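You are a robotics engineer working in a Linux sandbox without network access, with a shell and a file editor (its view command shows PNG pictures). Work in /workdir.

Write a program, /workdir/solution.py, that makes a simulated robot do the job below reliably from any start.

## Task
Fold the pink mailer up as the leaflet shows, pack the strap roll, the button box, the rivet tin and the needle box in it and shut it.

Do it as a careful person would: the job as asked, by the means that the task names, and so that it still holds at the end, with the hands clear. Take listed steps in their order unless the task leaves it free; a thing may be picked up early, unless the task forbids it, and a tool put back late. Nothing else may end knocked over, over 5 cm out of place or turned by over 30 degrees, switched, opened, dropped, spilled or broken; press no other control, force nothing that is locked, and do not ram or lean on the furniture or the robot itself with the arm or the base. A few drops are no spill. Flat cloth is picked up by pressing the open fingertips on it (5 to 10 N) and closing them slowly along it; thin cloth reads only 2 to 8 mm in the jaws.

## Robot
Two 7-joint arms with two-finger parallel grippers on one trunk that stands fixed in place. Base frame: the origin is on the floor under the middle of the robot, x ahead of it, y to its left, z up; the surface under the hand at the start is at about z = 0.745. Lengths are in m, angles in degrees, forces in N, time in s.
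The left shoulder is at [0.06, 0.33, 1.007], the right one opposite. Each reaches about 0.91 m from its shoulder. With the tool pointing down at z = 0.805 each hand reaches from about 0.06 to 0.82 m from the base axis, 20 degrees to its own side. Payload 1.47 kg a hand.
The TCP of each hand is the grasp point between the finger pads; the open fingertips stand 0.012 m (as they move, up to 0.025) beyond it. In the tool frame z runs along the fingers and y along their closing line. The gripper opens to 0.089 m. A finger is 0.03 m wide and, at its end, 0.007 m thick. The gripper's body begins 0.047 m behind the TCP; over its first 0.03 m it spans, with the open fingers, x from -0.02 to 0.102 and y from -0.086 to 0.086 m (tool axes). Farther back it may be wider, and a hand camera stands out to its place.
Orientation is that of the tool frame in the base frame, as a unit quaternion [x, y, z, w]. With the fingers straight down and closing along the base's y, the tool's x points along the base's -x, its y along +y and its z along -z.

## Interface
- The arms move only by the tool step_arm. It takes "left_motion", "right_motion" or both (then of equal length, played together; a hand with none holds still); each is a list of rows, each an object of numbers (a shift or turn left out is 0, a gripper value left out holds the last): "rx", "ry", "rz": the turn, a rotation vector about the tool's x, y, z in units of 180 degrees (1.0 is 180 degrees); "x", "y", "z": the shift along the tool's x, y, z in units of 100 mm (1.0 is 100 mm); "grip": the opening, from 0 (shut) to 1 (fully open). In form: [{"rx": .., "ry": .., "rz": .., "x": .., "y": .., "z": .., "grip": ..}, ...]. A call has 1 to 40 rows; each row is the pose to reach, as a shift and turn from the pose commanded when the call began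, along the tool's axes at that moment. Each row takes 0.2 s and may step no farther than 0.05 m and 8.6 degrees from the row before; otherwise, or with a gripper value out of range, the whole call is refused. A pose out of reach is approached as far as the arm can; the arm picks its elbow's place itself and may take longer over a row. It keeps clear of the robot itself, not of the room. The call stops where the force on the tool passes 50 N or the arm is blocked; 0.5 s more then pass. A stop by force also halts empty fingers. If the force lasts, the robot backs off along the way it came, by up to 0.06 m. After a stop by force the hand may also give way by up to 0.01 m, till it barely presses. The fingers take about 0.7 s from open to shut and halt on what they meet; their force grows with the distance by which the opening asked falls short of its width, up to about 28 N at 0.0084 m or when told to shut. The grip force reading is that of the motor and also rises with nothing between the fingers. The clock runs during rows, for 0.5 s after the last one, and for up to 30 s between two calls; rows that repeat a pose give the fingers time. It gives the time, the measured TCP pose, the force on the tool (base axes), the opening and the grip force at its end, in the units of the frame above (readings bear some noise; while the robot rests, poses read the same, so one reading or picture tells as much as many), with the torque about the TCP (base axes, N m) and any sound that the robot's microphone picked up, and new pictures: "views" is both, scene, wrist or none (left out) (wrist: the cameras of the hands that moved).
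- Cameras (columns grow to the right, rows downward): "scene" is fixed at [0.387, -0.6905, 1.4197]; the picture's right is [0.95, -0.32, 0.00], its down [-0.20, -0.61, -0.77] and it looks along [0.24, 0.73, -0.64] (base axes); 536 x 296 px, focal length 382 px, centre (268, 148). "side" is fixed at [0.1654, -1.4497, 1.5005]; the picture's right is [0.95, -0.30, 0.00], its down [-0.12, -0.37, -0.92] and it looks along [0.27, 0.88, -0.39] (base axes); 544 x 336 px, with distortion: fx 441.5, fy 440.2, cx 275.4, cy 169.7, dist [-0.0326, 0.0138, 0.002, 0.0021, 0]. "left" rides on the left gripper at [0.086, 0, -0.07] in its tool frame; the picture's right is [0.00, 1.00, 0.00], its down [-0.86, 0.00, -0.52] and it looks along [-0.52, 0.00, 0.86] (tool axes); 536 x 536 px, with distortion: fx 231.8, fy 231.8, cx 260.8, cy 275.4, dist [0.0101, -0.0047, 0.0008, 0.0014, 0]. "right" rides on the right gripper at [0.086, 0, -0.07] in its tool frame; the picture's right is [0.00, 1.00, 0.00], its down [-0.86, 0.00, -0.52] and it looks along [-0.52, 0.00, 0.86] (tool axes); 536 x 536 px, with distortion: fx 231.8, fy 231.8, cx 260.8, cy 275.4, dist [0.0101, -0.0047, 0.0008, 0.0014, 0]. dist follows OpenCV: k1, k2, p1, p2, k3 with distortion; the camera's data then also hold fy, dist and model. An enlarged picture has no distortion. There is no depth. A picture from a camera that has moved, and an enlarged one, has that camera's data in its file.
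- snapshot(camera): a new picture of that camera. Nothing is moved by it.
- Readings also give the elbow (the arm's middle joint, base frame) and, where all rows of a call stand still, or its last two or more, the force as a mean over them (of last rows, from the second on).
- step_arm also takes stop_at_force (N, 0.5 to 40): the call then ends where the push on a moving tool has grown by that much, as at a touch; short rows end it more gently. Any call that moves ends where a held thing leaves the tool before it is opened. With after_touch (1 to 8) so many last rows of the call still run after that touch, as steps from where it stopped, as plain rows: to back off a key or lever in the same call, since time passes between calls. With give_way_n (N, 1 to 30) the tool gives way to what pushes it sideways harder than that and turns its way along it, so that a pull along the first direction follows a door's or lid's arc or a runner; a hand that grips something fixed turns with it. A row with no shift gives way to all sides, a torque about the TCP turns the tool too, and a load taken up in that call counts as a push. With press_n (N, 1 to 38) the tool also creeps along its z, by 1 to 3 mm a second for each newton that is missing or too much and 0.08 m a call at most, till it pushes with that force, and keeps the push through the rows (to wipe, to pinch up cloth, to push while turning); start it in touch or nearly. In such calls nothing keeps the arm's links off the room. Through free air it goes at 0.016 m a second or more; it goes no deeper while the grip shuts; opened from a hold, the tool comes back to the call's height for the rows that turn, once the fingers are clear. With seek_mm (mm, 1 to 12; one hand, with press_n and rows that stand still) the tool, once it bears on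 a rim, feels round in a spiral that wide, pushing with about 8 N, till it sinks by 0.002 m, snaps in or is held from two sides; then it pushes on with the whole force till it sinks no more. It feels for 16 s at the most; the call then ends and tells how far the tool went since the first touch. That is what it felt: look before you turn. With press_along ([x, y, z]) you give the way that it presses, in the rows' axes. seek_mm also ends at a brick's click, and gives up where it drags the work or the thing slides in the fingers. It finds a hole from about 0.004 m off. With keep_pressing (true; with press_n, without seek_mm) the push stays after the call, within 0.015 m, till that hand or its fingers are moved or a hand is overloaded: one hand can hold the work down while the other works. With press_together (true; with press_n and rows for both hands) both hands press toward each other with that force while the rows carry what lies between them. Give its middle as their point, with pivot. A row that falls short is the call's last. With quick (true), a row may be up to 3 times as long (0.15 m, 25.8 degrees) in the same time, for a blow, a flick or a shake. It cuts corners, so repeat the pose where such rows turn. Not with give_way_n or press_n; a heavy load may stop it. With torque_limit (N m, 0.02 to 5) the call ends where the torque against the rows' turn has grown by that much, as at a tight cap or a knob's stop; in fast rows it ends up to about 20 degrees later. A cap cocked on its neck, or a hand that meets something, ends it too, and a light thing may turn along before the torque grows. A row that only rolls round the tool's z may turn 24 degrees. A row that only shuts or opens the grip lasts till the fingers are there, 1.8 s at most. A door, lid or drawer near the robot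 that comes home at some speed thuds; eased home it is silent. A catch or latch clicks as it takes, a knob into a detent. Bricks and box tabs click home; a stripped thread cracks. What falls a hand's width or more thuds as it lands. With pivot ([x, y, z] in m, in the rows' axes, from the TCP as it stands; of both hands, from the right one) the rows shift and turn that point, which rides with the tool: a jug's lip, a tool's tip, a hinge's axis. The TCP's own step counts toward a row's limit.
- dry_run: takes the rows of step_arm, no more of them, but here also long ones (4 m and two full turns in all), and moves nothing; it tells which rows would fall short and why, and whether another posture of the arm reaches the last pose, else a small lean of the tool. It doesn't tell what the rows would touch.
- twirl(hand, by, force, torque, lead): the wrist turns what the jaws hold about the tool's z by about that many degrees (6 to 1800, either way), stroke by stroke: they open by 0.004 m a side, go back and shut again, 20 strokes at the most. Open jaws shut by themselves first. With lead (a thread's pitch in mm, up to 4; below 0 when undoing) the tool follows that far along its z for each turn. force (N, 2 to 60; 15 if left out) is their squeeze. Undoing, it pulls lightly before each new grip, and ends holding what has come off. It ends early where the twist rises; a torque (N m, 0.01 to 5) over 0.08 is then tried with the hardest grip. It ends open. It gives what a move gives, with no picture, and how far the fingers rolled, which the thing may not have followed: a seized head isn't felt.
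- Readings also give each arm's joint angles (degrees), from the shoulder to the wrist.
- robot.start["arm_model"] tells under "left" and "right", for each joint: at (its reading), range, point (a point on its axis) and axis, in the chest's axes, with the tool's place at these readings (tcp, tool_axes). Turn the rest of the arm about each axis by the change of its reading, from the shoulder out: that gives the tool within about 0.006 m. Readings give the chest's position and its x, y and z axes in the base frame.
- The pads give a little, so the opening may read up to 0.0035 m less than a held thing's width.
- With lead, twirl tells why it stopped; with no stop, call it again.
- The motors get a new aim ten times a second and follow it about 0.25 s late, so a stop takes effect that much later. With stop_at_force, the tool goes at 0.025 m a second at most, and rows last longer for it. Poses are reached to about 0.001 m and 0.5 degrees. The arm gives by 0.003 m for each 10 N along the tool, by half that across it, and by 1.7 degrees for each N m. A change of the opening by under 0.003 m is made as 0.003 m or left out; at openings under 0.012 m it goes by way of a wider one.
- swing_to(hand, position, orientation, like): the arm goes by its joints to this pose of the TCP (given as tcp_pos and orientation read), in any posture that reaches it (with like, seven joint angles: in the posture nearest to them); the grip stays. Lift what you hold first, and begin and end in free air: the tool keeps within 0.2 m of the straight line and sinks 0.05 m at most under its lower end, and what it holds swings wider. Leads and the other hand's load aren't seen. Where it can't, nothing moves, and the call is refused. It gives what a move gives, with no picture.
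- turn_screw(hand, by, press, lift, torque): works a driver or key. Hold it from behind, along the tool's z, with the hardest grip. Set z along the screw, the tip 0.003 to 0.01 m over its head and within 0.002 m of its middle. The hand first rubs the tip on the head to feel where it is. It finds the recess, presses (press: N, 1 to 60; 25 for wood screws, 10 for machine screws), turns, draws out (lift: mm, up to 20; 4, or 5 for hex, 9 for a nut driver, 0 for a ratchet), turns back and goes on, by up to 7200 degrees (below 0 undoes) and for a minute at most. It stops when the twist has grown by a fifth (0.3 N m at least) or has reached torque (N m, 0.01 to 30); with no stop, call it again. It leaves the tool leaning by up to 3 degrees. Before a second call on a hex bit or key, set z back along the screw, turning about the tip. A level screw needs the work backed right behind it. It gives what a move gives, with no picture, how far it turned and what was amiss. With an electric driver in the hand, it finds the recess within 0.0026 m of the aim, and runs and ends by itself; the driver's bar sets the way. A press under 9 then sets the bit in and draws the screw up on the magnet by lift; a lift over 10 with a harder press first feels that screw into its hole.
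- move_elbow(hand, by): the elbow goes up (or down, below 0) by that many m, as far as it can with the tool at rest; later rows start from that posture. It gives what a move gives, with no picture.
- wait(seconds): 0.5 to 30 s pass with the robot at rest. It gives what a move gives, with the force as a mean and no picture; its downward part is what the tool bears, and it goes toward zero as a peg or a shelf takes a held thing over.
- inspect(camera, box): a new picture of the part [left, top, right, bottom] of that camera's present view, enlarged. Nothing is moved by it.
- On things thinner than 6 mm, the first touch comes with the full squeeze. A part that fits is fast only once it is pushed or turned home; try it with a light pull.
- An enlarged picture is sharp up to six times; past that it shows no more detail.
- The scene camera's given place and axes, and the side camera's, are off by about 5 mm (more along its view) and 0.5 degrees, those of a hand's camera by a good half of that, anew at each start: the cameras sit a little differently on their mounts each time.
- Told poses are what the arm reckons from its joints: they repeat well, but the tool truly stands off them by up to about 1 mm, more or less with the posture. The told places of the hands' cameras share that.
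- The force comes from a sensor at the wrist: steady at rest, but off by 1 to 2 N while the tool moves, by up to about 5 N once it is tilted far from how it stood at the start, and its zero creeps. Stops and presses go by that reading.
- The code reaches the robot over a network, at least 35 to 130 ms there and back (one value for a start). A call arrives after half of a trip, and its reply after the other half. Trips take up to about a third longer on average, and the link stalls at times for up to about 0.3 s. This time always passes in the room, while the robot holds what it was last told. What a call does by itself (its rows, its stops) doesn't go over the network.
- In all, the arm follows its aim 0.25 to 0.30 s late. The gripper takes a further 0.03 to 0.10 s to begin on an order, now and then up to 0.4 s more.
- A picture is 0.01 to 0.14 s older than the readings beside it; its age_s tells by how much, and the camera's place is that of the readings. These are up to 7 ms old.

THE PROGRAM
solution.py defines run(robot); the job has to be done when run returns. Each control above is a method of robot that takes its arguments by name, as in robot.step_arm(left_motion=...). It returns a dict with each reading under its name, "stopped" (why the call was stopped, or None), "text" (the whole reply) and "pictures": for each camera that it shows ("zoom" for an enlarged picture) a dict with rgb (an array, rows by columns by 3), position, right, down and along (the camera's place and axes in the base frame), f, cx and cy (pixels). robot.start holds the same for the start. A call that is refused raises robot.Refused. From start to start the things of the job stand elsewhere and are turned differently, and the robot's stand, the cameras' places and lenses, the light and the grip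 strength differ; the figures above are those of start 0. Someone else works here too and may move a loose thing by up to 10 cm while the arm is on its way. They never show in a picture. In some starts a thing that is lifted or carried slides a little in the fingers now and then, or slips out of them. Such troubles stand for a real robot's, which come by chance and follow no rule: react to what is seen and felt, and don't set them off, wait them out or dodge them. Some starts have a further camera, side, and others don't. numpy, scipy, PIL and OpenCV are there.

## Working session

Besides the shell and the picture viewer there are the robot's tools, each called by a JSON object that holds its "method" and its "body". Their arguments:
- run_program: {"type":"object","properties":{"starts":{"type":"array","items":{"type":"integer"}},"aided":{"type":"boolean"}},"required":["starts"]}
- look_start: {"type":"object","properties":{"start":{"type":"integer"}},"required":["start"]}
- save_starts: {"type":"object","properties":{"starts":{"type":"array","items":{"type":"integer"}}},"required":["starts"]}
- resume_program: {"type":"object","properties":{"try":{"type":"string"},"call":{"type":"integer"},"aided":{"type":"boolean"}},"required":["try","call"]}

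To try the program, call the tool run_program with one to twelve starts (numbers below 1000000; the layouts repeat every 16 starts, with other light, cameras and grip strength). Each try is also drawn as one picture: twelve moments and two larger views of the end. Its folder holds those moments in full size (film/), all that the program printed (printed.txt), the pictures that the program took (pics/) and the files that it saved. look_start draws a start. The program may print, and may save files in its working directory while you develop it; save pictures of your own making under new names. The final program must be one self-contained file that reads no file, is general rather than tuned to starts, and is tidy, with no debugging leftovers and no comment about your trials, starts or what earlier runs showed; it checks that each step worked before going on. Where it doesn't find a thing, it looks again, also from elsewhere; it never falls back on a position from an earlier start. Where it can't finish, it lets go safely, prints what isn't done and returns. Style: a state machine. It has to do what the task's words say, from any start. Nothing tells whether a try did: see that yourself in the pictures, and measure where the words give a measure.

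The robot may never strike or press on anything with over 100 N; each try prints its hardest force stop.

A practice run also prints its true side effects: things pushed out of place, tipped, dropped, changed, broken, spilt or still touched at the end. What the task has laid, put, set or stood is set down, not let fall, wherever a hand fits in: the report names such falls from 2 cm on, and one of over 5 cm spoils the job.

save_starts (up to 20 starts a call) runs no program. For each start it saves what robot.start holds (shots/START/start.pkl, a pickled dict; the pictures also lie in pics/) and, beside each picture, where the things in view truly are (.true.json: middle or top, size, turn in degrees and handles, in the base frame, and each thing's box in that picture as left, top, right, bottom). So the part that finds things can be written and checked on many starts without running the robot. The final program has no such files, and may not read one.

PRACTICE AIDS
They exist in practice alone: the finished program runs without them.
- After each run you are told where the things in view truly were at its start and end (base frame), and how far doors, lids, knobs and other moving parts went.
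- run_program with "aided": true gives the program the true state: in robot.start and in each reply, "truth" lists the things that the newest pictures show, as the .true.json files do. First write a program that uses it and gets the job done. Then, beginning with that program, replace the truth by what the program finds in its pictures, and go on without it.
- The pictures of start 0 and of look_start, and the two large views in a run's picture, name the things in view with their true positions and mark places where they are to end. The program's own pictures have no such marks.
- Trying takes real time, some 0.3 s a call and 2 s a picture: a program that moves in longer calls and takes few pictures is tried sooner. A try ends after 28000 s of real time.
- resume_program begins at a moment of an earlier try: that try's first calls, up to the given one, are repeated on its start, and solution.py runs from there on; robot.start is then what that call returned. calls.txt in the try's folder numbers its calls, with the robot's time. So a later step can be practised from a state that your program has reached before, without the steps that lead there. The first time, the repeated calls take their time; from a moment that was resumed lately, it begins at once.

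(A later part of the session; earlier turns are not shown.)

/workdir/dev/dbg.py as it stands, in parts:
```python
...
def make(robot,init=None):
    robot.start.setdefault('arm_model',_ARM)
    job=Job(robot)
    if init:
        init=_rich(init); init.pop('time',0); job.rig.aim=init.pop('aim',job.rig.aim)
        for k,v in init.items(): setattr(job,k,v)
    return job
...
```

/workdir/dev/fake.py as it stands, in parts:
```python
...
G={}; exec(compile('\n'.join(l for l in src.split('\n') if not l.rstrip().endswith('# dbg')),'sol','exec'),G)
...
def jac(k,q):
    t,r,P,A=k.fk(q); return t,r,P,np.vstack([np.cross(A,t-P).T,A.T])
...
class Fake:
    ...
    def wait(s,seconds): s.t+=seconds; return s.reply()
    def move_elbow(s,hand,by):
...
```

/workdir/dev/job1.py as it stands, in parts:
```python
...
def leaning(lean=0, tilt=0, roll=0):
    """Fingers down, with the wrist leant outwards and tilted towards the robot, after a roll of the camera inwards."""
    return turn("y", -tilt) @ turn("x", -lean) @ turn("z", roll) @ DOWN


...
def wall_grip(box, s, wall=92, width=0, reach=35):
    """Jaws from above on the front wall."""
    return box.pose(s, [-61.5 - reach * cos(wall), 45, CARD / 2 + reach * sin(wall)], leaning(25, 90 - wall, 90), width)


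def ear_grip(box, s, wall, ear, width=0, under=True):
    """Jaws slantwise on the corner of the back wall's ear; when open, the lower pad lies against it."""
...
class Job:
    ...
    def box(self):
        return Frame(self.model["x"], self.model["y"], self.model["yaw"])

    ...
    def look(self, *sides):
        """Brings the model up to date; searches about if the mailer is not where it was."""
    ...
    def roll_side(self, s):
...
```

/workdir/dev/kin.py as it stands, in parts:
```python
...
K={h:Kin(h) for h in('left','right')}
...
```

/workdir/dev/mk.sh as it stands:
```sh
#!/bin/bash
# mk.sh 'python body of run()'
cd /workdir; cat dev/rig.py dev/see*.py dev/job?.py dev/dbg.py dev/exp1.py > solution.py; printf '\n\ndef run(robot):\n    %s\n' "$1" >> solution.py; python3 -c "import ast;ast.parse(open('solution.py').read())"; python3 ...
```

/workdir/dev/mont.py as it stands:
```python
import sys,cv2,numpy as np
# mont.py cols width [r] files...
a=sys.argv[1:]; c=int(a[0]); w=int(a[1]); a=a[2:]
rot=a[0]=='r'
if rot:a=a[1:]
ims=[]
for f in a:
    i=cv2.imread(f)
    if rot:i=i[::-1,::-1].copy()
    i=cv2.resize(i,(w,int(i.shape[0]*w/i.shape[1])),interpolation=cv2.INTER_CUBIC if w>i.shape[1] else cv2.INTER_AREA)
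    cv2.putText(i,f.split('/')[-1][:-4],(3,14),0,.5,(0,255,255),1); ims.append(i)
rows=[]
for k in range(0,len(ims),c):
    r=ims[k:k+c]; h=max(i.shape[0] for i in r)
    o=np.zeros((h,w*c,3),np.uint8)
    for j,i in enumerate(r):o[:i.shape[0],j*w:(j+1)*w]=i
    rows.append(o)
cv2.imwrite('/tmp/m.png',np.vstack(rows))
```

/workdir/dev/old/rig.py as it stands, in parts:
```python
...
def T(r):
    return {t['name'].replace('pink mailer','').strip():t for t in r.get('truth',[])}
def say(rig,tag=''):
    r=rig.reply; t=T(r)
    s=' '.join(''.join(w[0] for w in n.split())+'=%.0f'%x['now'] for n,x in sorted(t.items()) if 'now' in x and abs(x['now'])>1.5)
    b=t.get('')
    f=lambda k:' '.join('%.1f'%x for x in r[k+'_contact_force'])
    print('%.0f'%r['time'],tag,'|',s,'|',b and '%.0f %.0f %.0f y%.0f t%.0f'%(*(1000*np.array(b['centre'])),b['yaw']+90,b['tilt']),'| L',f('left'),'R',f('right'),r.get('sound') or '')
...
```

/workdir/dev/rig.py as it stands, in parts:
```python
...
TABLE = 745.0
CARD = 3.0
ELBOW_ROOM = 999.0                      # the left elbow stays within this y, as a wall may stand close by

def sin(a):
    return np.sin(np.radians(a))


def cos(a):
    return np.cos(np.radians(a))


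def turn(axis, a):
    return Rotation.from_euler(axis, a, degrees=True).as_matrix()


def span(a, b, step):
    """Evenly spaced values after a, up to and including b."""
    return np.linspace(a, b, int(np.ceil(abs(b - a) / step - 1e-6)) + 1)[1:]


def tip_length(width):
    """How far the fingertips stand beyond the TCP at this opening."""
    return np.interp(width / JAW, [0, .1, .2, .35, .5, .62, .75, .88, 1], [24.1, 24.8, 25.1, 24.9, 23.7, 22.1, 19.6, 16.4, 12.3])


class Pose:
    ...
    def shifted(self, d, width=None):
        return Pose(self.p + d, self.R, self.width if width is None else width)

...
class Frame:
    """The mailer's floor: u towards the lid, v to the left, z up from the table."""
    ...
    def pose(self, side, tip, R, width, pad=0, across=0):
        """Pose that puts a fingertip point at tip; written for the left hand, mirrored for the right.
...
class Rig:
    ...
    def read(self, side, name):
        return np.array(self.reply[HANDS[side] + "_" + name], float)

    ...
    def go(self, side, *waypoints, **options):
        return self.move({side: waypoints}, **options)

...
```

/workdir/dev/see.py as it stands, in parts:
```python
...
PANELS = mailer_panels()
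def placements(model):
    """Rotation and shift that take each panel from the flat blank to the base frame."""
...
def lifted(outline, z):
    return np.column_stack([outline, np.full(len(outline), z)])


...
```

```bash
cd /workdir; sed -i 's/ELBOW_ROOM = 999.0 /ELBOW_ROOM = 480.0 /' dev/rig.py; python3 - <<'E'
d=eval(open('/workdir/runs/039_start3/state_ears.txt').read())
d['model'].update({'front':92,'back':69,'x':440,'y':-81.2,'yaw':2.1,'right front ear':91,'right back ear':92,'lid':0}); d['holder']=1; d['held']=('Frame',439.9,-81.2,2.3); d.pop('aim')
open('/workdir/dev/exp1.py','w').write('''
def exp(robot):
    job=make(robot,%r); rig=job.rig; rig.aim[1]=wall_grip(job.held,1); rig.aim[-1].width=0
    try:
        job.roll_side(-1); job.look(-1)
    except Trouble as e: print(e)
    for c in('left','right','scene'): robot.snapshot(camera=c)
'''%d)
E
awk '$2>113 && $2<119' runs/039_start3/calls.txt; dev/mk.sh "exp(robot)"
```

```text
64 114.8 s step_arm
65 116.3 s step_arm
66 116.4 s snapshot
```

{"method": "resume_program", "body": {"try": "039_start3", "call": 66, "aided": true}}

```text
start 3: the program ran to its end; ended at 140 s after 17 calls; force stops 0; side effects: order box front is still touched; picture: runs/040_start3/film.png
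truly, at the start (base frame, m): pink mailer middle [0.449, -0.065, 0.746], turned -57.0 degrees; strap roll middle [0.55, 0.288, 0.76], turned -72.0 degrees; pink mailer inside top [0.453, -0.063, 0.748], turned -57.0 degrees; button box middle [0.463, 0.264, 0.759], turned -77.0 degrees; rivet tin middle [0.552, -0.401, 0.759], turned -74.0 degrees; needle box middle [0.464, -0.421, 0.758], turned -80.0 degrees; pink mailer left back ear middle [0.461, 0.088, 0.746], turned to 0.0 degrees (shut 90.0, open 0.0); pink mailer left inner wall middle [0.342, 0.103, 0.746], turned to 0.0 degrees (shut 90.0, open 0.0); pink mailer left wall top middle [0.361, 0.074, 0.746], turned to 0.0 degrees (shut 90.0, open 0.0); pink mailer left lid wing middle [0.546, 0.128, 0.746], turned to 0.0 degrees (shut 90.0, open 0.0); pink mailer left outer wall middle [0.38, 0.045, 0.746], turned to 0.0 degrees (shut 90.0, open 0.0); trim tray middle [0.507, 0.276, 0.75], turned -74.0 degrees; pink mailer back wall middle [0.528, -0.015, 0.746], turned to -0.0 degrees (shut 90.0, open 0.0); pink mailer lid middle [0.605, 0.034, 0.746], turned to -0.0 degrees (shut 90.0, open 0.0); pink mailer left front ear middle [0.306, -0.011, 0.746], turned to -0.0 degrees (shut 90.0, open 0.0); pink mailer right front ear middle [0.438, -0.217, 0.746], turned to -0.0 degrees (shut 90.0, open 0.0)
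truly, at the end (base frame, m): pink mailer middle [0.44, -0.081, 0.746], turned -88.0 degrees; strap roll middle [0.55, 0.288, 0.76], turned -72.0 degrees; pink mailer inside top [0.444, -0.081, 0.748], turned -88.0 degrees; button box middle [0.463, 0.264, 0.759], turned -77.0 degrees; rivet tin middle [0.552, -0.401, 0.759], turned -74.0 degrees; needle box middle [0.464, -0.421, 0.758], turned -80.0 degrees; pink mailer front wall middle [0.38, -0.084, 0.778], turned to 91.8 degrees (shut 90.0, open 0.0); pink mailer left front ear middle [0.375, 0.038, 0.777], turned to -0.0 degrees (shut 90.0, open 0.0); pink mailer right inner wall middle [0.445, -0.202, 0.827], turned to 53.8 degrees (shut 90.0, open 0.0); pink mailer left outer wall middle [0.435, 0.049, 0.747], turned to 0.4 degrees (shut 90.0, open 0.0); pink mailer right wall top middle [0.446, -0.22, 0.799], turned to 22.6 degrees (shut 90.0, open 0.0); pink mailer left wall top middle [0.433, 0.083, 0.747], turned to 0.1 degrees (shut 90.0, open 0.0); pink mailer right lid wing middle [0.549, -0.187, 0.863], turned to 0.1 degrees (shut 90.0, open 0.0); pink mailer back wall middle [0.512, -0.078, 0.776], turned to 69.8 degrees (shut 90.0, open 0.0); pink mailer right outer wall middle [0.445, -0.199, 0.771], turned to 50.9 degrees (shut 90.0, open 0.0); pink mailer left back ear middle [0.509, 0.044, 0.774], turned to -4.9 degrees (shut 90.0, open 0.0)
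truly, parts that move: pink mailer left back ear turns from 90 (shut) to 0 (open) degrees: 0 at the start, -5 to 0.2 on the way, -4.9 at the end; pink mailer left inner wall turns from 90 (shut) to 0 (open) degrees: 0 at the start, 0 to 0 on the way, -0 at the end; pink mailer left wall top turns from 90 (shut) to 0 (open) degrees: 0 at the start, 0 to 0.2 on the way, 0.1 at the end; pink mailer left lid wing turns from 90 (shut) to 0 (open) degrees: 0 at the start, 0 to 0.1 on the way, 0.1 at the end; pink mailer left outer wall turns from 90 (shut) to 0 (open) degrees: 0 at the start, 0 to 0.4 on the way, 0.4 at the end; pink mailer back wall turns from 90 (shut) to 0 (open) degrees: -0 at the start, -0 to 143.8 on the way, 69.8 at the end; pink mailer lid turns from 90 (shut) to 0 (open) degrees: -0 at the start, -0 to -0 on the way, 0 at the end; pink mailer left front ear turns from 90 (shut) to 0 (open) degrees: -0 at the start, -0 to -0 on the way, -0 at the end
118 hoisted | f=47 rfe=90 Z li=20 ri=20 | 437 -81 765 y2 t17 | L 0.4 0.5 -0.5 R -0.2 0.3 0.6 
119 under | f=48 rbe=92 rfe=90 | 437 -78 765 y2 t17 | L -0.8 4.8 -0.2 R 1.1 -3.6 -0.1 
122 58 | f=92 rbe=92 rfe=90 ri=6 ro=58 rt=7 | 440 -81 747 y3 t0 | L -0.2 0.8 3.9 R 0.5 -1.2 -0.1 
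124 90 | f=92 rbe=92 rfe=90 ri=5 ro=90 rt=6 | 440 -81 747 y2 t0 | L 0.1 0.4 3.5 R 0.2 -0.7 0.6 
125 t30 | f=92 rbe=96 rfe=90 ri=14 ro=90 rt=38 | 440 -81 746 y3 t0 | L -1.0 1.3 5.6 R 1.0 -1.0 2.7 
126 t45 | f=92 rbe=98 rfe=90 ri=40 ro=90 rt=46 | 440 -81 746 y2 t0 | L -0.9 1.2 4.3 R 0.2 -0.8 7.3 
127 t53 w 45.3 | b=69 f=92 rbe=94 rfe=90 ri=69 ro=90 rt=34 | 440 -81 746 y2 t0 | L -0.4 1.7 3.9 R 0.5 1.1 9.8 
128 t61 w 45.3 | b=69 f=92 rbe=91 rfe=90 ri=86 ro=90 rt=26 | 440 -81 746 y2 t0 | L 0.1 0.7 2.8 R -2.3 0.3 17.1 
129 t69 w 44.1 | b=69 f=92 rbe=89 rfe=90 ri=97 ro=89 rt=19 | 440 -81 746 y2 t0 | L 0.3 0.5 3.1 R -5.8 0.9 24.7 
130 t77 w 45.3 | b=69 f=92 rbe=89 rfe=90 ri=100 ro=89 rt=16 | 440 -81 747 y2 t0 | L 1.0 -0.2 2.5 R -7.0 5.6 27.1 
131 t84 w 47.7 | b=69 f=92 rbe=89 rfe=90 ri=102 ro=89 rt=15 | 441 -83 747 y3 t0 | L 1.6 -2.9 2.7 R -4.2 12.5 22.6 
132 squeeze w 30.3 | b=69 f=92 rbe=92 rfe=90 ri=75 ro=89 rt=30 | 440 -82 746 y2 t0 | L 1.4 -1.4 0.6 R -0.9 -2.7 8.1 
140 open | b=70 f=92 lbe=-5 ri=54 ro=51 rt=23 | 440 -81 746 y2 t0 | L -0.1 0.1 2.2 R 0.2 -0.5 0.0 
140 SEEN 442.6 -105.7 y3.6 f=90 lbe=-3 lfe=-0 l=-30 mis 0.05 | b=70 f=92 lbe=-5 ri=54 ro=51 rt=23 | 440 -81 747 y2 t0 | L -0.1 0.1 2.2 R 0.2 -0.5 0.0
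```

```bash
cd /workdir; ls runs/040_start3/pics; python3 dev/mont.py 3 480 $(ls runs/040_start3/pics/*.png | grep -v "/000_" | head -12 | tail -9)
```

```text
084_right.json
084_right.png
089_right.json
089_right.png
092_right.json
092_right.png
095_right.json
095_right.png
102_right.json
102_right.png
103_left.json
103_left.png
104_right.json
104_right.png
105_scene.json
105_scene.png
```

View /tmp/m.png

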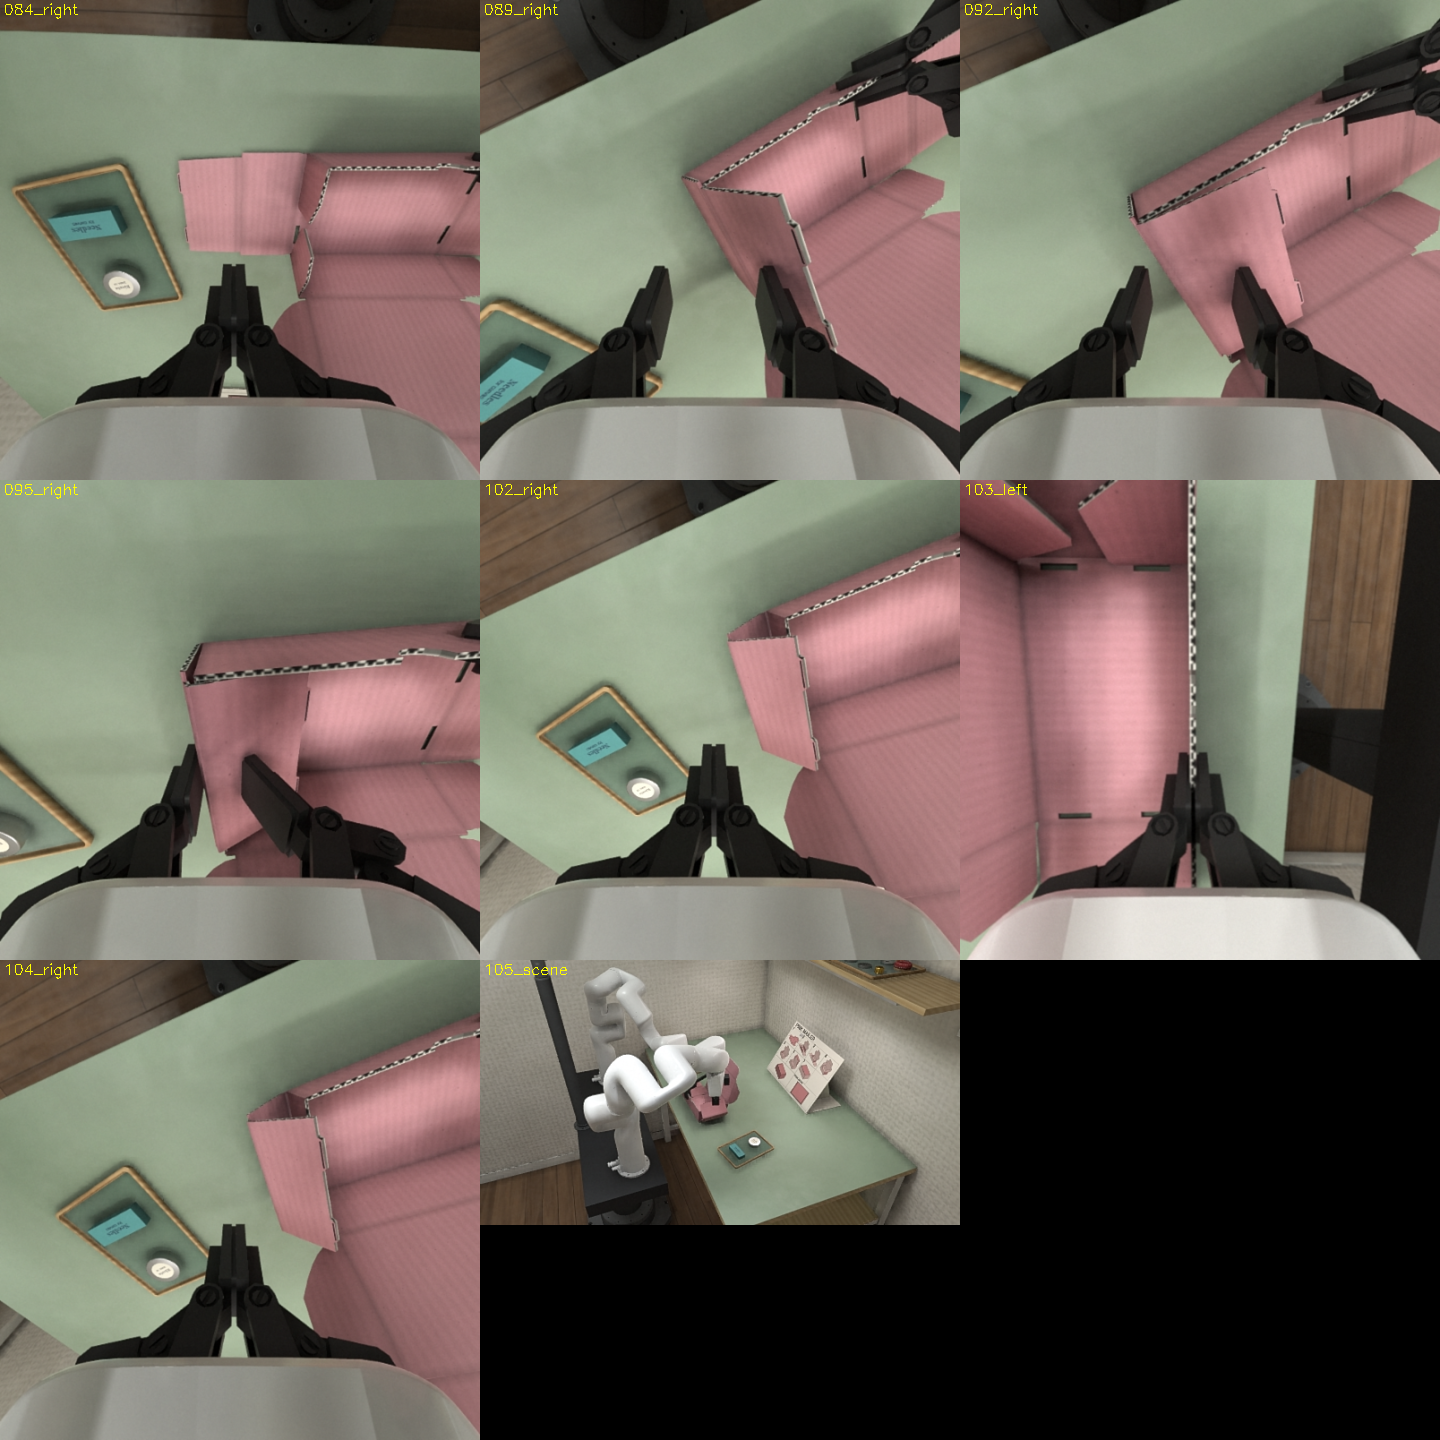

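```bash
cd /workdir
awk '$2>59 && $2<83' runs/039_start3/calls.txt | tr '\n' ';'; python3 - <<'E'
d=eval(open('/workdir/runs/039_start3/state_back_wall.txt').read()); d.pop('aim'); d['holder']=None
open('/workdir/dev/exp1.py','w').write('''
def exp(robot):
    job=make(robot,%r); rig=job.rig; s=-1; box=Frame(441,-80,0); rig.aim[1].width=0; rig.aim[-1].width=0
    def rep(t): rig.reply={**rig.reply,'truth':robot.snapshot(camera='scene')['truth']+robot.snapshot(camera='right')['truth']}; job.say(t)
    ear=lambda a: np.interp(a,[88,116,145,165],[0,-2,-22,-30])
    for a in (152,160):
        rig.go(s,ear_grip(box,s,a,ear(a)),slack=20); rep('over %%s'%%rig.read(s,'joint angles'))
    rig.wait(30); rep('held')
    rig.go(s,*[ear_grip(box,s,a,ear(a)) for a in span(160,95,7)],ear_grip(box,s,95,0,34,under=False),slack=20)
    rig.go(s,rig.aim[s].shifted(-70*rig.aim[s].R[:,2])); rep('off')
    rig.wait(10); rep('10'); rig.wait(20); rep('30')
'''%d)
E
dev/mk.sh "exp(robot)"
```

```text
36 60.0 s step_arm;37 62.2 s step_arm;38 63.3 s move_elbow;39 64.5 s move_elbow;40 65.8 s step_arm;41 67.0 s move_elbow;42 68.1 s move_elbow;43 69.4 s step_arm;44 72.9 s step_arm;45 78.5 s wait;46 81.4 s step_arm;47 82.4 s step_arm;
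```

{"method": "resume_program", "body": {"try": "039_start3", "call": 44, "aided": true}}

```text
start 3: the program ran to its end; ended at 142 s after 19 calls; force stops 0; side effects: none; picture: runs/041_start3/film.png
truly, at the start (base frame, m): pink mailer middle [0.449, -0.065, 0.746], turned -57.0 degrees; strap roll middle [0.55, 0.288, 0.76], turned -72.0 degrees; pink mailer inside top [0.453, -0.063, 0.748], turned -57.0 degrees; button box middle [0.463, 0.264, 0.759], turned -77.0 degrees; rivet tin middle [0.552, -0.401, 0.759], turned -74.0 degrees; needle box middle [0.464, -0.421, 0.758], turned -80.0 degrees; pink mailer left back ear middle [0.461, 0.088, 0.746], turned to 0.0 degrees (shut 90.0, open 0.0); pink mailer left inner wall middle [0.342, 0.103, 0.746], turned to 0.0 degrees (shut 90.0, open 0.0); pink mailer left wall top middle [0.361, 0.074, 0.746], turned to 0.0 degrees (shut 90.0, open 0.0); pink mailer left lid wing middle [0.546, 0.128, 0.746], turned to 0.0 degrees (shut 90.0, open 0.0); pink mailer left outer wall middle [0.38, 0.045, 0.746], turned to 0.0 degrees (shut 90.0, open 0.0); trim tray middle [0.507, 0.276, 0.75], turned -74.0 degrees; pink mailer back wall middle [0.528, -0.015, 0.746], turned to -0.0 degrees (shut 90.0, open 0.0); pink mailer lid middle [0.605, 0.034, 0.746], turned to -0.0 degrees (shut 90.0, open 0.0); pink mailer left front ear middle [0.306, -0.011, 0.746], turned to -0.0 degrees (shut 90.0, open 0.0); pink mailer right front ear middle [0.438, -0.217, 0.746], turned to -0.0 degrees (shut 90.0, open 0.0)
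truly, at the end (base frame, m): pink mailer middle [0.434, -0.083, 0.747], turned -85.0 degrees; strap roll middle [0.55, 0.288, 0.76], turned -72.0 degrees; pink mailer inside top [0.438, -0.082, 0.748], turned -85.0 degrees; button box middle [0.463, 0.264, 0.759], turned -77.0 degrees; rivet tin middle [0.552, -0.401, 0.759], turned -74.0 degrees; needle box middle [0.464, -0.421, 0.758], turned -80.0 degrees; pink mailer right inner wall middle [0.45, -0.281, 0.748], turned to -0.1 degrees (shut 90.0, open 0.0); pink mailer right back ear middle [0.505, -0.2, 0.777], turned to 2.2 degrees (shut 90.0, open 0.0); pink mailer right wall top middle [0.448, -0.247, 0.747], turned to 0.7 degrees (shut 90.0, open 0.0); pink mailer right lid wing middle [0.506, -0.187, 0.87], turned to 0.2 degrees (shut 90.0, open 0.0); pink mailer right outer wall middle [0.445, -0.212, 0.747], turned to 0.4 degrees (shut 90.0, open 0.0); pink mailer right front ear middle [0.375, -0.211, 0.776], turned to -0.0 degrees (shut 90.0, open 0.0); notions tray middle [0.508, -0.411, 0.75], turned -77.0 degrees; pink mailer lid middle [0.497, -0.077, 0.869], turned to 0.6 degrees (shut 90.0, open 0.0); pink mailer back wall middle [0.496, -0.078, 0.778], turned to 88.6 degrees (shut 90.0, open 0.0); pink mailer left lid wing middle [0.488, 0.033, 0.87], turned to 0.1 degrees (shut 90.0, open 0.0)
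truly, parts that move: pink mailer left back ear turns from 90 (shut) to 0 (open) degrees: 0 at the start, 0 to 0.2 on the way, 0.2 at the end; pink mailer left inner wall turns from 90 (shut) to 0 (open) degrees: 0 at the start, 0 to 0 on the way, -0 at the end; pink mailer left wall top turns from 90 (shut) to 0 (open) degrees: 0 at the start, 0 to 0 on the way, -0 at the end; pink mailer left lid wing turns from 90 (shut) to 0 (open) degrees: 0 at the start, 0 to 0.1 on the way, 0.1 at the end; pink mailer left outer wall turns from 90 (shut) to 0 (open) degrees: 0 at the start, 0 to 0.2 on the way, 0.1 at the end; pink mailer back wall turns from 90 (shut) to 0 (open) degrees: -0 at the start, -0 to 148.4 on the way, 88.6 at the end; pink mailer lid turns from 90 (shut) to 0 (open) degrees: -0 at the start, -0 to 0.6 on the way, 0.6 at the end; pink mailer left front ear turns from 90 (shut) to 0 (open) degrees: -0 at the start, -0 to -0 on the way, -0 at the end
74 over [  88.4  -75.2 -117.2  148.2  -65.2   10.2 -122.5] | b=146 f=75 rbe=-23 | 443 -78 747 y-1 t0 | L 0.2 0.0 0.2 R 2.6 -1.3 15.1 
75 over [  92.5  -69.4 -122.4  149.1  -75.4   -1.  -120.1] | b=148 f=75 rbe=-27 ro=2 | 438 -76 750 y0 t2 | L 0.0 0.1 0.3 R 2.5 -3.6 22.0 
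106 held | b=148 f=75 rbe=-25 ro=2 | 432 -75 750 y2 t2 | L 0.0 0.1 0.2 R 0.0 2.6 18.9 
110 off | b=89 rbe=2 | 434 -83 747 y5 t0 | L 0.1 0.1 0.2 R -0.2 0.5 1.3 
121 10 | b=89 rbe=2 | 434 -83 747 y5 t0 | L 0.1 0.1 0.3 R -0.4 0.5 1.3 
141 30 | b=89 rbe=2 | 434 -83 747 y5 t0 | L 0.0 0.0 0.4 R -0.3 0.4 1.0
```

```bash
cd /workdir; cat > dev/clear.py <<'E'
import sys; sys.path.insert(0,'/workdir/dev'); sys.path.insert(0,'/tmp')
from fake import *
globals().update({k:v for k,v in G.items() if not k.startswith('__')})
from scipy.spatial import cKDTree
def grid(*r,st=4): return np.stack(np.meshgrid(*[np.linspace(a,b,max(2,int(abs(b-a)/st)+1)) for a,b in r]),-1).reshape(-1,len(r))
def tube(a,b,z0,z1,p=2.):
    g=grid((0,360),(z0,z1),st=5); c,s=cos(g[:,0]),sin(g[:,0]); k=(abs(c)**p+abs(s)**p)**(-1/p); return np.column_stack([a*c*k,b*s*k,g[:,1]])
def hand(w):
    t=tip_length(w); P={}
    g=grid((-15,15),(0,1),(0,44),st=3.7); f=np.column_stack([g[:,0],w/2+g[:,1]*(7+g[:,2]/8),t-g[:,2]]); P['f+']=f; P['f-']=f*[1,-1,1]
    g=grid((-12,12),(0,1),(0,1),st=.12); g=g[np.isin(g[:,0],np.unique(g[:,0])[::33])]
    top=min(w/2+50,86); d=t+47
    k=np.column_stack([g[:,0],(w/2+g[:,1]*14)*(1-g[:,2])+g[:,2]*(10+g[:,1]*(top-10)),t-44-g[:,2]*26]); k2=np.column_stack([g[:,0],top+(50-top)*g[:,2],t-70-g[:,2]*20])
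    k=np.vstack([k,k2]); P['knuckle']=np.vstack([k,k*[1,-1,1]])
    P['body']=np.vstack([tube(20,50,-47,-60,3),tube(30,55,-60,-75,3),tube(37,55,-75,-130,3)])
    P['black']=grid((-58,-37),(-20,20),(-117,-80))
    P['cam']=np.vstack([grid((73,105),(-17,17),(-96,-62),st=5),np.linspace([80,0,-90],[37,0,-120],12)])
    P['wrist']=tube(45,45,-130,-260)
    return P
def card(model):
    out={}
    for name,(R,sh) in placements(model).items():
        o=np.array(PANELS[name][3],np.float32); g=grid(*zip(o.min(0),o.max(0)),st=3)
        g=g[[cv2.pointPolygonTest(o,tuple(map(float,p)),False)>=0 for p in g]]; out[name]=lifted(g,1.5)@R.T+sh
    return out
_c={}
def near(pose,model,only=None,skip=(),limit=8):
    key=tuple(sorted(model.items()))
    if key not in _c: _c[key]={n:cKDTree(p) for n,p in card(model).items()}
    res=[]
    for part,pts in hand(pose.width).items():
        W=pose.p+pts@pose.R.T
        if W[:,2].min()-TABLE<(3 if part[0]=='f' else 25): res.append('%s/table %.0f'%(part,W[:,2].min()-TABLE))
        for n,tree in _c[key].items():
            if (only and not any(o in n for o in only)) or any(s in part+'/'+n for s in skip): continue
            d=tree.query(W,distance_upper_bound=limit+2)[0].min()-1.5
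            if d<limit: res.append('%s/%s %.0f'%(part,n,d))
    return res
def hands(a,b,limit=12):
    res=[]
    for n,p in hand(a.width).items():
        t=cKDTree(a.p+p@a.R.T)
        for m,q in hand(b.width).items():
            d=t.query(b.p+q@b.R.T,distance_upper_bound=limit)[0].min()
            if d<limit: res.append('%s|%s %.0f'%(n,m,d))
    return res
k=K['left']
def natural(pose,sw=0):
    p=pose.p/1000; w=p-.24*pose.R[:,2]; az=np.degrees(np.arctan2(w[1]-.33,w[0]-.06)); best=None
    for j5,j7 in((0,-120),(0,0),(70,-120),(-70,0),(70,120)):
        q=np.radians([-az,10,sw,125,j5,45,j7])
        for it in range(40):
            t,r,P,J=jac(k,q); e=np.r_[p-t,.3*cv2.Rodrigues(pose.R@r.T)[0].ravel()]; J[3:]*=.3; J[:,2]=0
            dq=J.T@np.linalg.solve(J@J.T+1e-5*np.eye(6),e); q=q+dq*min(1,.3/abs(dq).max())
            if np.linalg.norm(e)<1e-4: break
        d=(np.degrees(q)+180)%360-180
        if np.linalg.norm(e)<1e-3 and abs(d[0])<100 and 0<d[3]<180 and (best is None or abs(d[4])<abs(best[4])): best=d
        if best is not None and best[5]>0: break
    return best
def joints(f,places=((465,-130),(465,75),(500,0))):
    return ' | '.join('-' if d is None else '%d %d %d %d'%tuple(d[3:]) for d in [natural(f(Frame(x,y,0))) for x,y in places])
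B=Frame(480,0,0); M=dict(x=480,y=0,yaw=0)
E
cat > /tmp/e.py <<'E'
import sys; sys.path.insert(0,'/workdir/dev')
from clear import *
def pusher(box,e,ear,gap,lean,tilt,roll):
    off = 15 * abs(cos(ear - roll * e)) + 7 * abs(sin(ear - roll * e)) + CARD / 2 + gap
    R=leaning(lean,tilt,roll); n=np.array([e*cos(ear),sin(ear),0]); off=15*abs(R[:,0]@n)+7*abs(R[:,1]@n)+1.5+gap
    spot = np.array([e*64,95]) + 36 * np.array([-e * sin(ear), cos(ear)]) + off * n[:2]
    return box.pose(1,[*spot,12+15*abs(R[2,0])+7*abs(R[2,1])],R,0)
H=wall_grip(B,-1)
for e,rows in {1:[(0,18,55,0,72),(0,0,55,0,72),(25,0,55,5,70),(50,0,45,15,65),(70,0,32,22,58),(90,0,18,22,40),(110,0,8,20,18),(130,0,0,18,5),(168,0,0,20,0)],-1:[(0,18,10,0,24),(45,0,10,0,24),(90,0,10,0,24),(130,0,10,-6,24),(168,0,10,-8,24)]}.items():
  for ear,gap,*o in rows:
    m={**M,'front':92,'back':89,'left back ear':ear if e>0 else 0,'left front ear':90 if e>0 else ear}; p=pusher(B,e,ear,gap,*o)
    print(e,ear,o,joints(lambda b:pusher(b,e,ear,gap,*o)),near(p,m),hands(p,H))
E
time python3 /tmp/e.py
```

```text
1 0 [55, 0, 72] 110 81 52 -155 | 112 63 65 -161 | 106 68 61 -156 ['cam/left wing 3'] []
1 0 [55, 0, 72] 113 83 51 -157 | 116 63 64 -163 | 110 69 60 -158 ['f+/left back ear -0', 'cam/left wing 3'] []
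1 25 [55, 5, 70] 119 88 49 -168 | 122 67 62 -172 | 116 73 58 -168 ['f+/left back ear 2', 'f-/left back ear 7'] []
1 50 [45, 15, 65] 125 98 33 176 | 134 76 47 171 | 126 82 42 176 ['f+/left back ear 2', 'f-/left back ear 3'] []
1 70 [32, 22, 58] 124 109 13 164 | 141 90 28 156 | 131 94 23 162 ['f+/left back ear 2', 'f-/left back ear 1'] []
1 90 [18, 22, 40] 129 58 -3 -155 | 142 92 8 148 | 132 82 4 165 ['f+/left back ear 5', 'f-/left back ear 1'] []
1 110 [8, 20, 18] 124 -31 11 -93 | 149 16 -1 -156 | 136 -17 3 -120 ['f+/left front ear 6', 'f+/left back ear 6', 'f-/left front ear 7', 'f-/left back ear -0', 'knuckle/left back ear 8'] []
1 130 [0, 18, 5] 116 -29 25 -105 | 143 -36 9 -119 | 129 -31 16 -118 ['f+/left front ear 4', 'f+/left back ear 5', 'f-/left back ear -1'] []
1 168 [0, 20, 0] 112 -32 26 -107 | 139 -43 10 -116 | 125 -35 16 -117 ['f+/back 6', 'f+/left back ear 0', 'f-/back 6', 'f-/left back ear -1', 'black/lid 3', 'black/left wing 5', 'cam/front 7'] ['body|cam 6', 'wrist|cam 11']
-1 0 [10, 0, 24] 139 18 22 -126 | 159 24 23 -158 | 148 22 23 -148 [] []
-1 45 [10, 0, 24] 131 17 26 -130 | 149 22 25 -159 | 138 20 27 -149 ['f-/left front ear 2', 'knuckle/left front ear 6'] []
-1 90 [10, 0, 24] 124 16 28 -128 | 144 21 26 -156 | 132 19 28 -146 ['f+/left front ear 6', 'f-/left front ear 0', 'knuckle/left front ear 4'] []
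-1 130 [10, -6, 24] 115 18 37 -129 | 137 19 35 -152 | 124 19 37 -144 ['f+/left front ear 1', 'f-/left front ear -0'] []
-1 168 [10, -8, 24] 112 19 40 -127 | 136 20 37 -149 | 123 19 39 -142 ['f+/front 4', 'f+/left front ear -1', 'f-/front 7', 'f-/left front ear -1', 'knuckle/front 5', 'knuckle/left front ear 5'] []
real	0m1.139s
user	0m1.225s
sys	0m0.055s
```

```bash
cd /workdir; cat > /tmp/e.py <<'E'
import sys; sys.path.insert(0,'/workdir/dev')
from clear import *
def pusher(box,e,ear,gap):
    R=turn('z',np.interp(ear,[40,150],[0,30]) if e>0 else np.interp(ear,[60,150],[0,-12]))@leaning(58,0,180)
    n=np.array([e*cos(ear),sin(ear),0]); off=15*abs(R[:,0]@n)+7*abs(R[:,1]@n)+1.5+gap
    spot = np.array([e*63,95]) + np.interp(ear,[0,90,168],[32,36,40]) * np.array([-e * sin(ear), cos(ear)]) + off * n[:2]
    return box.pose(1,[*spot,27],R,0)
H=wall_grip(B,-1)
for e in(-1,1):
  for ear,gap in [(0,18),(0,0),(30,0),(60,0),(90,0),(110,0),(130,0),(150,0),(168,0)]:
    m={**M,'front':92,'back':89,'left back ear':ear if e>0 else 0,'left front ear':90 if e>0 else ear}; p=pusher(B,e,ear,gap)
    print(e,ear,joints(lambda b:pusher(b,e,ear,gap)),near(p,m),hands(p,H))
E
time python3 /tmp/e.py
```

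```text
-1 0 145 104 51 -68 | 150 68 63 -71 | 145 80 59 -67 ['knuckle/table 22', 'body/table 22'] []
-1 0 142 101 51 -66 | 147 68 63 -69 | 142 79 59 -66 ['f+/left front ear 3', 'f-/left front ear 2', 'knuckle/table 22', 'body/table 22'] []
-1 30 139 99 52 -65 | 143 67 64 -68 | 138 77 60 -65 ['f+/left front ear 3', 'f-/left front ear 4', 'knuckle/table 22', 'body/table 22'] []
-1 60 135 97 51 -63 | 139 68 63 -66 | 134 78 60 -63 ['f+/left front ear 1', 'f-/left front ear 5', 'knuckle/table 22', 'body/table 22'] []
-1 90 129 93 52 -60 | 135 67 64 -65 | 128 75 61 -60 ['f+/left front ear 0', 'f-/left front ear 4', 'knuckle/table 22', 'body/table 22'] []
-1 110 126 90 53 -58 | 133 66 65 -64 | 126 73 61 -59 ['f+/left front ear 0', 'f-/left front ear 3', 'knuckle/table 22', 'body/table 22'] []
-1 130 124 88 54 -57 | 131 64 65 -63 | 124 72 62 -59 ['f+/left front ear -1', 'f-/left front ear 2', 'knuckle/table 22', 'body/table 22', 'cam/left back ear 8', 'cam/left wing 7'] []
-1 150 122 86 55 -56 | 130 64 66 -63 | 123 70 63 -58 ['f+/left front ear 0', 'f-/left front ear 1', 'knuckle/table 22', 'body/table 22', 'cam/left back ear 1', 'cam/left wing 0'] []
-1 168 122 87 54 -56 | 132 65 65 -64 | 124 72 62 -59 ['f+/front 5', 'f+/left front ear -0', 'f-/front 6', 'f-/left front ear 0', 'knuckle/table 22', 'body/table 22', 'cam/left back ear 1', 'cam/left wing -1'] []
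1 0 109 83 54 -49 | 111 64 67 -54 | 105 70 64 -49 ['knuckle/table 22', 'body/table 22'] []
1 0 113 85 54 -51 | 115 65 67 -56 | 109 71 63 -51 ['f+/left back ear 1', 'f-/left back ear 1', 'knuckle/table 22', 'body/table 22'] []
1 30 117 86 54 -53 | 119 65 66 -58 | 113 71 63 -53 ['f+/left back ear 1', 'f-/left back ear 3', 'knuckle/table 22', 'body/table 22'] []
1 60 124 96 50 -57 | 128 72 62 -60 | 122 79 58 -56 ['f+/left back ear 1', 'f-/left back ear 4', 'knuckle/table 22', 'body/table 22'] []
1 90 128 112 44 -61 | 136 84 57 -63 | 129 93 52 -60 ['f+/left back ear 1', 'f-/left back ear 4', 'knuckle/table 22', 'body/table 22'] []
1 110 128 122 40 -64 | 140 94 53 -65 | 132 103 48 -62 ['f+/left back ear 0', 'f-/left back ear 4', 'knuckle/table 22', 'body/table 22'] []
1 130 128 133 37 -67 | 142 103 50 -67 | 133 112 45 -64 ['f+/left front ear 6', 'f+/left back ear 0', 'f-/left front ear 5', 'f-/left back ear 3', 'knuckle/table 22', 'body/table 22'] []
1 150 126 143 34 -71 | 144 113 48 -68 | 134 122 42 -66 ['f+/left back ear 0', 'f-/left front ear 2', 'f-/left back ear 3', 'knuckle/table 22', 'knuckle/left front ear 4', 'body/table 22'] []
1 168 124 143 33 -70 | 142 114 47 -68 | 132 122 41 -65 ['f+/back 6', 'f+/left back ear 0', 'f-/back 8', 'f-/left back ear 2', 'knuckle/table 22', 'knuckle/left front ear 6', 'body/table 22'] []
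real	0m1.249s
user	0m1.366s
sys	0m0.064s
```

```bash
cd /workdir; cat > /tmp/e.py <<'E'
import sys; sys.path.insert(0,'/workdir/dev')
from clear import *
for wall,ear in [(130,-12),(145,-22),(148,-25),(150,-35),(152,-45),(155,-50)]:
    m={**M,'front':75,'back':wall,'left back ear':ear}; p=ear_grip(B,1,wall,ear)
    print(wall,ear,joints(lambda b:ear_grip(b,1,wall,ear)),near(p,m,skip=('f+/left back','f-/left back')))
    c=card(m); print('   ',[(a,b,round(cKDTree(c[a]).query(c[b])[0].min()-3)) for a in('lid','left wing','left back ear','right back ear') for b in('front','left front ear','right front ear') if cKDTree(c[a]).query(c[b])[0].min()<12])
E
python3 /tmp/e.py
```

```text
130 -12 128 110 42 161 | 135 83 56 160 | 128 91 51 163 ['cam/left wing 7']
    []
145 -22 129 117 37 141 | 138 88 51 140 | 131 97 46 143 []
    []
148 -25 129 117 35 137 | 139 89 49 136 | 132 97 44 140 []
    []
150 -35 127 106 26 143 | 139 83 42 139 | 130 89 37 143 []
    []
152 -45 125 91 19 154 | 138 76 34 143 | 129 79 29 149 []
    []
155 -50 125 87 15 155 | 140 76 29 141 | 130 78 25 148 []
    [('lid', 'front', 1), ('lid', 'left front ear', 7), ('lid', 'right front ear', 7), ('left wing', 'front', 1), ('left wing', 'left front ear', 3)]
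```

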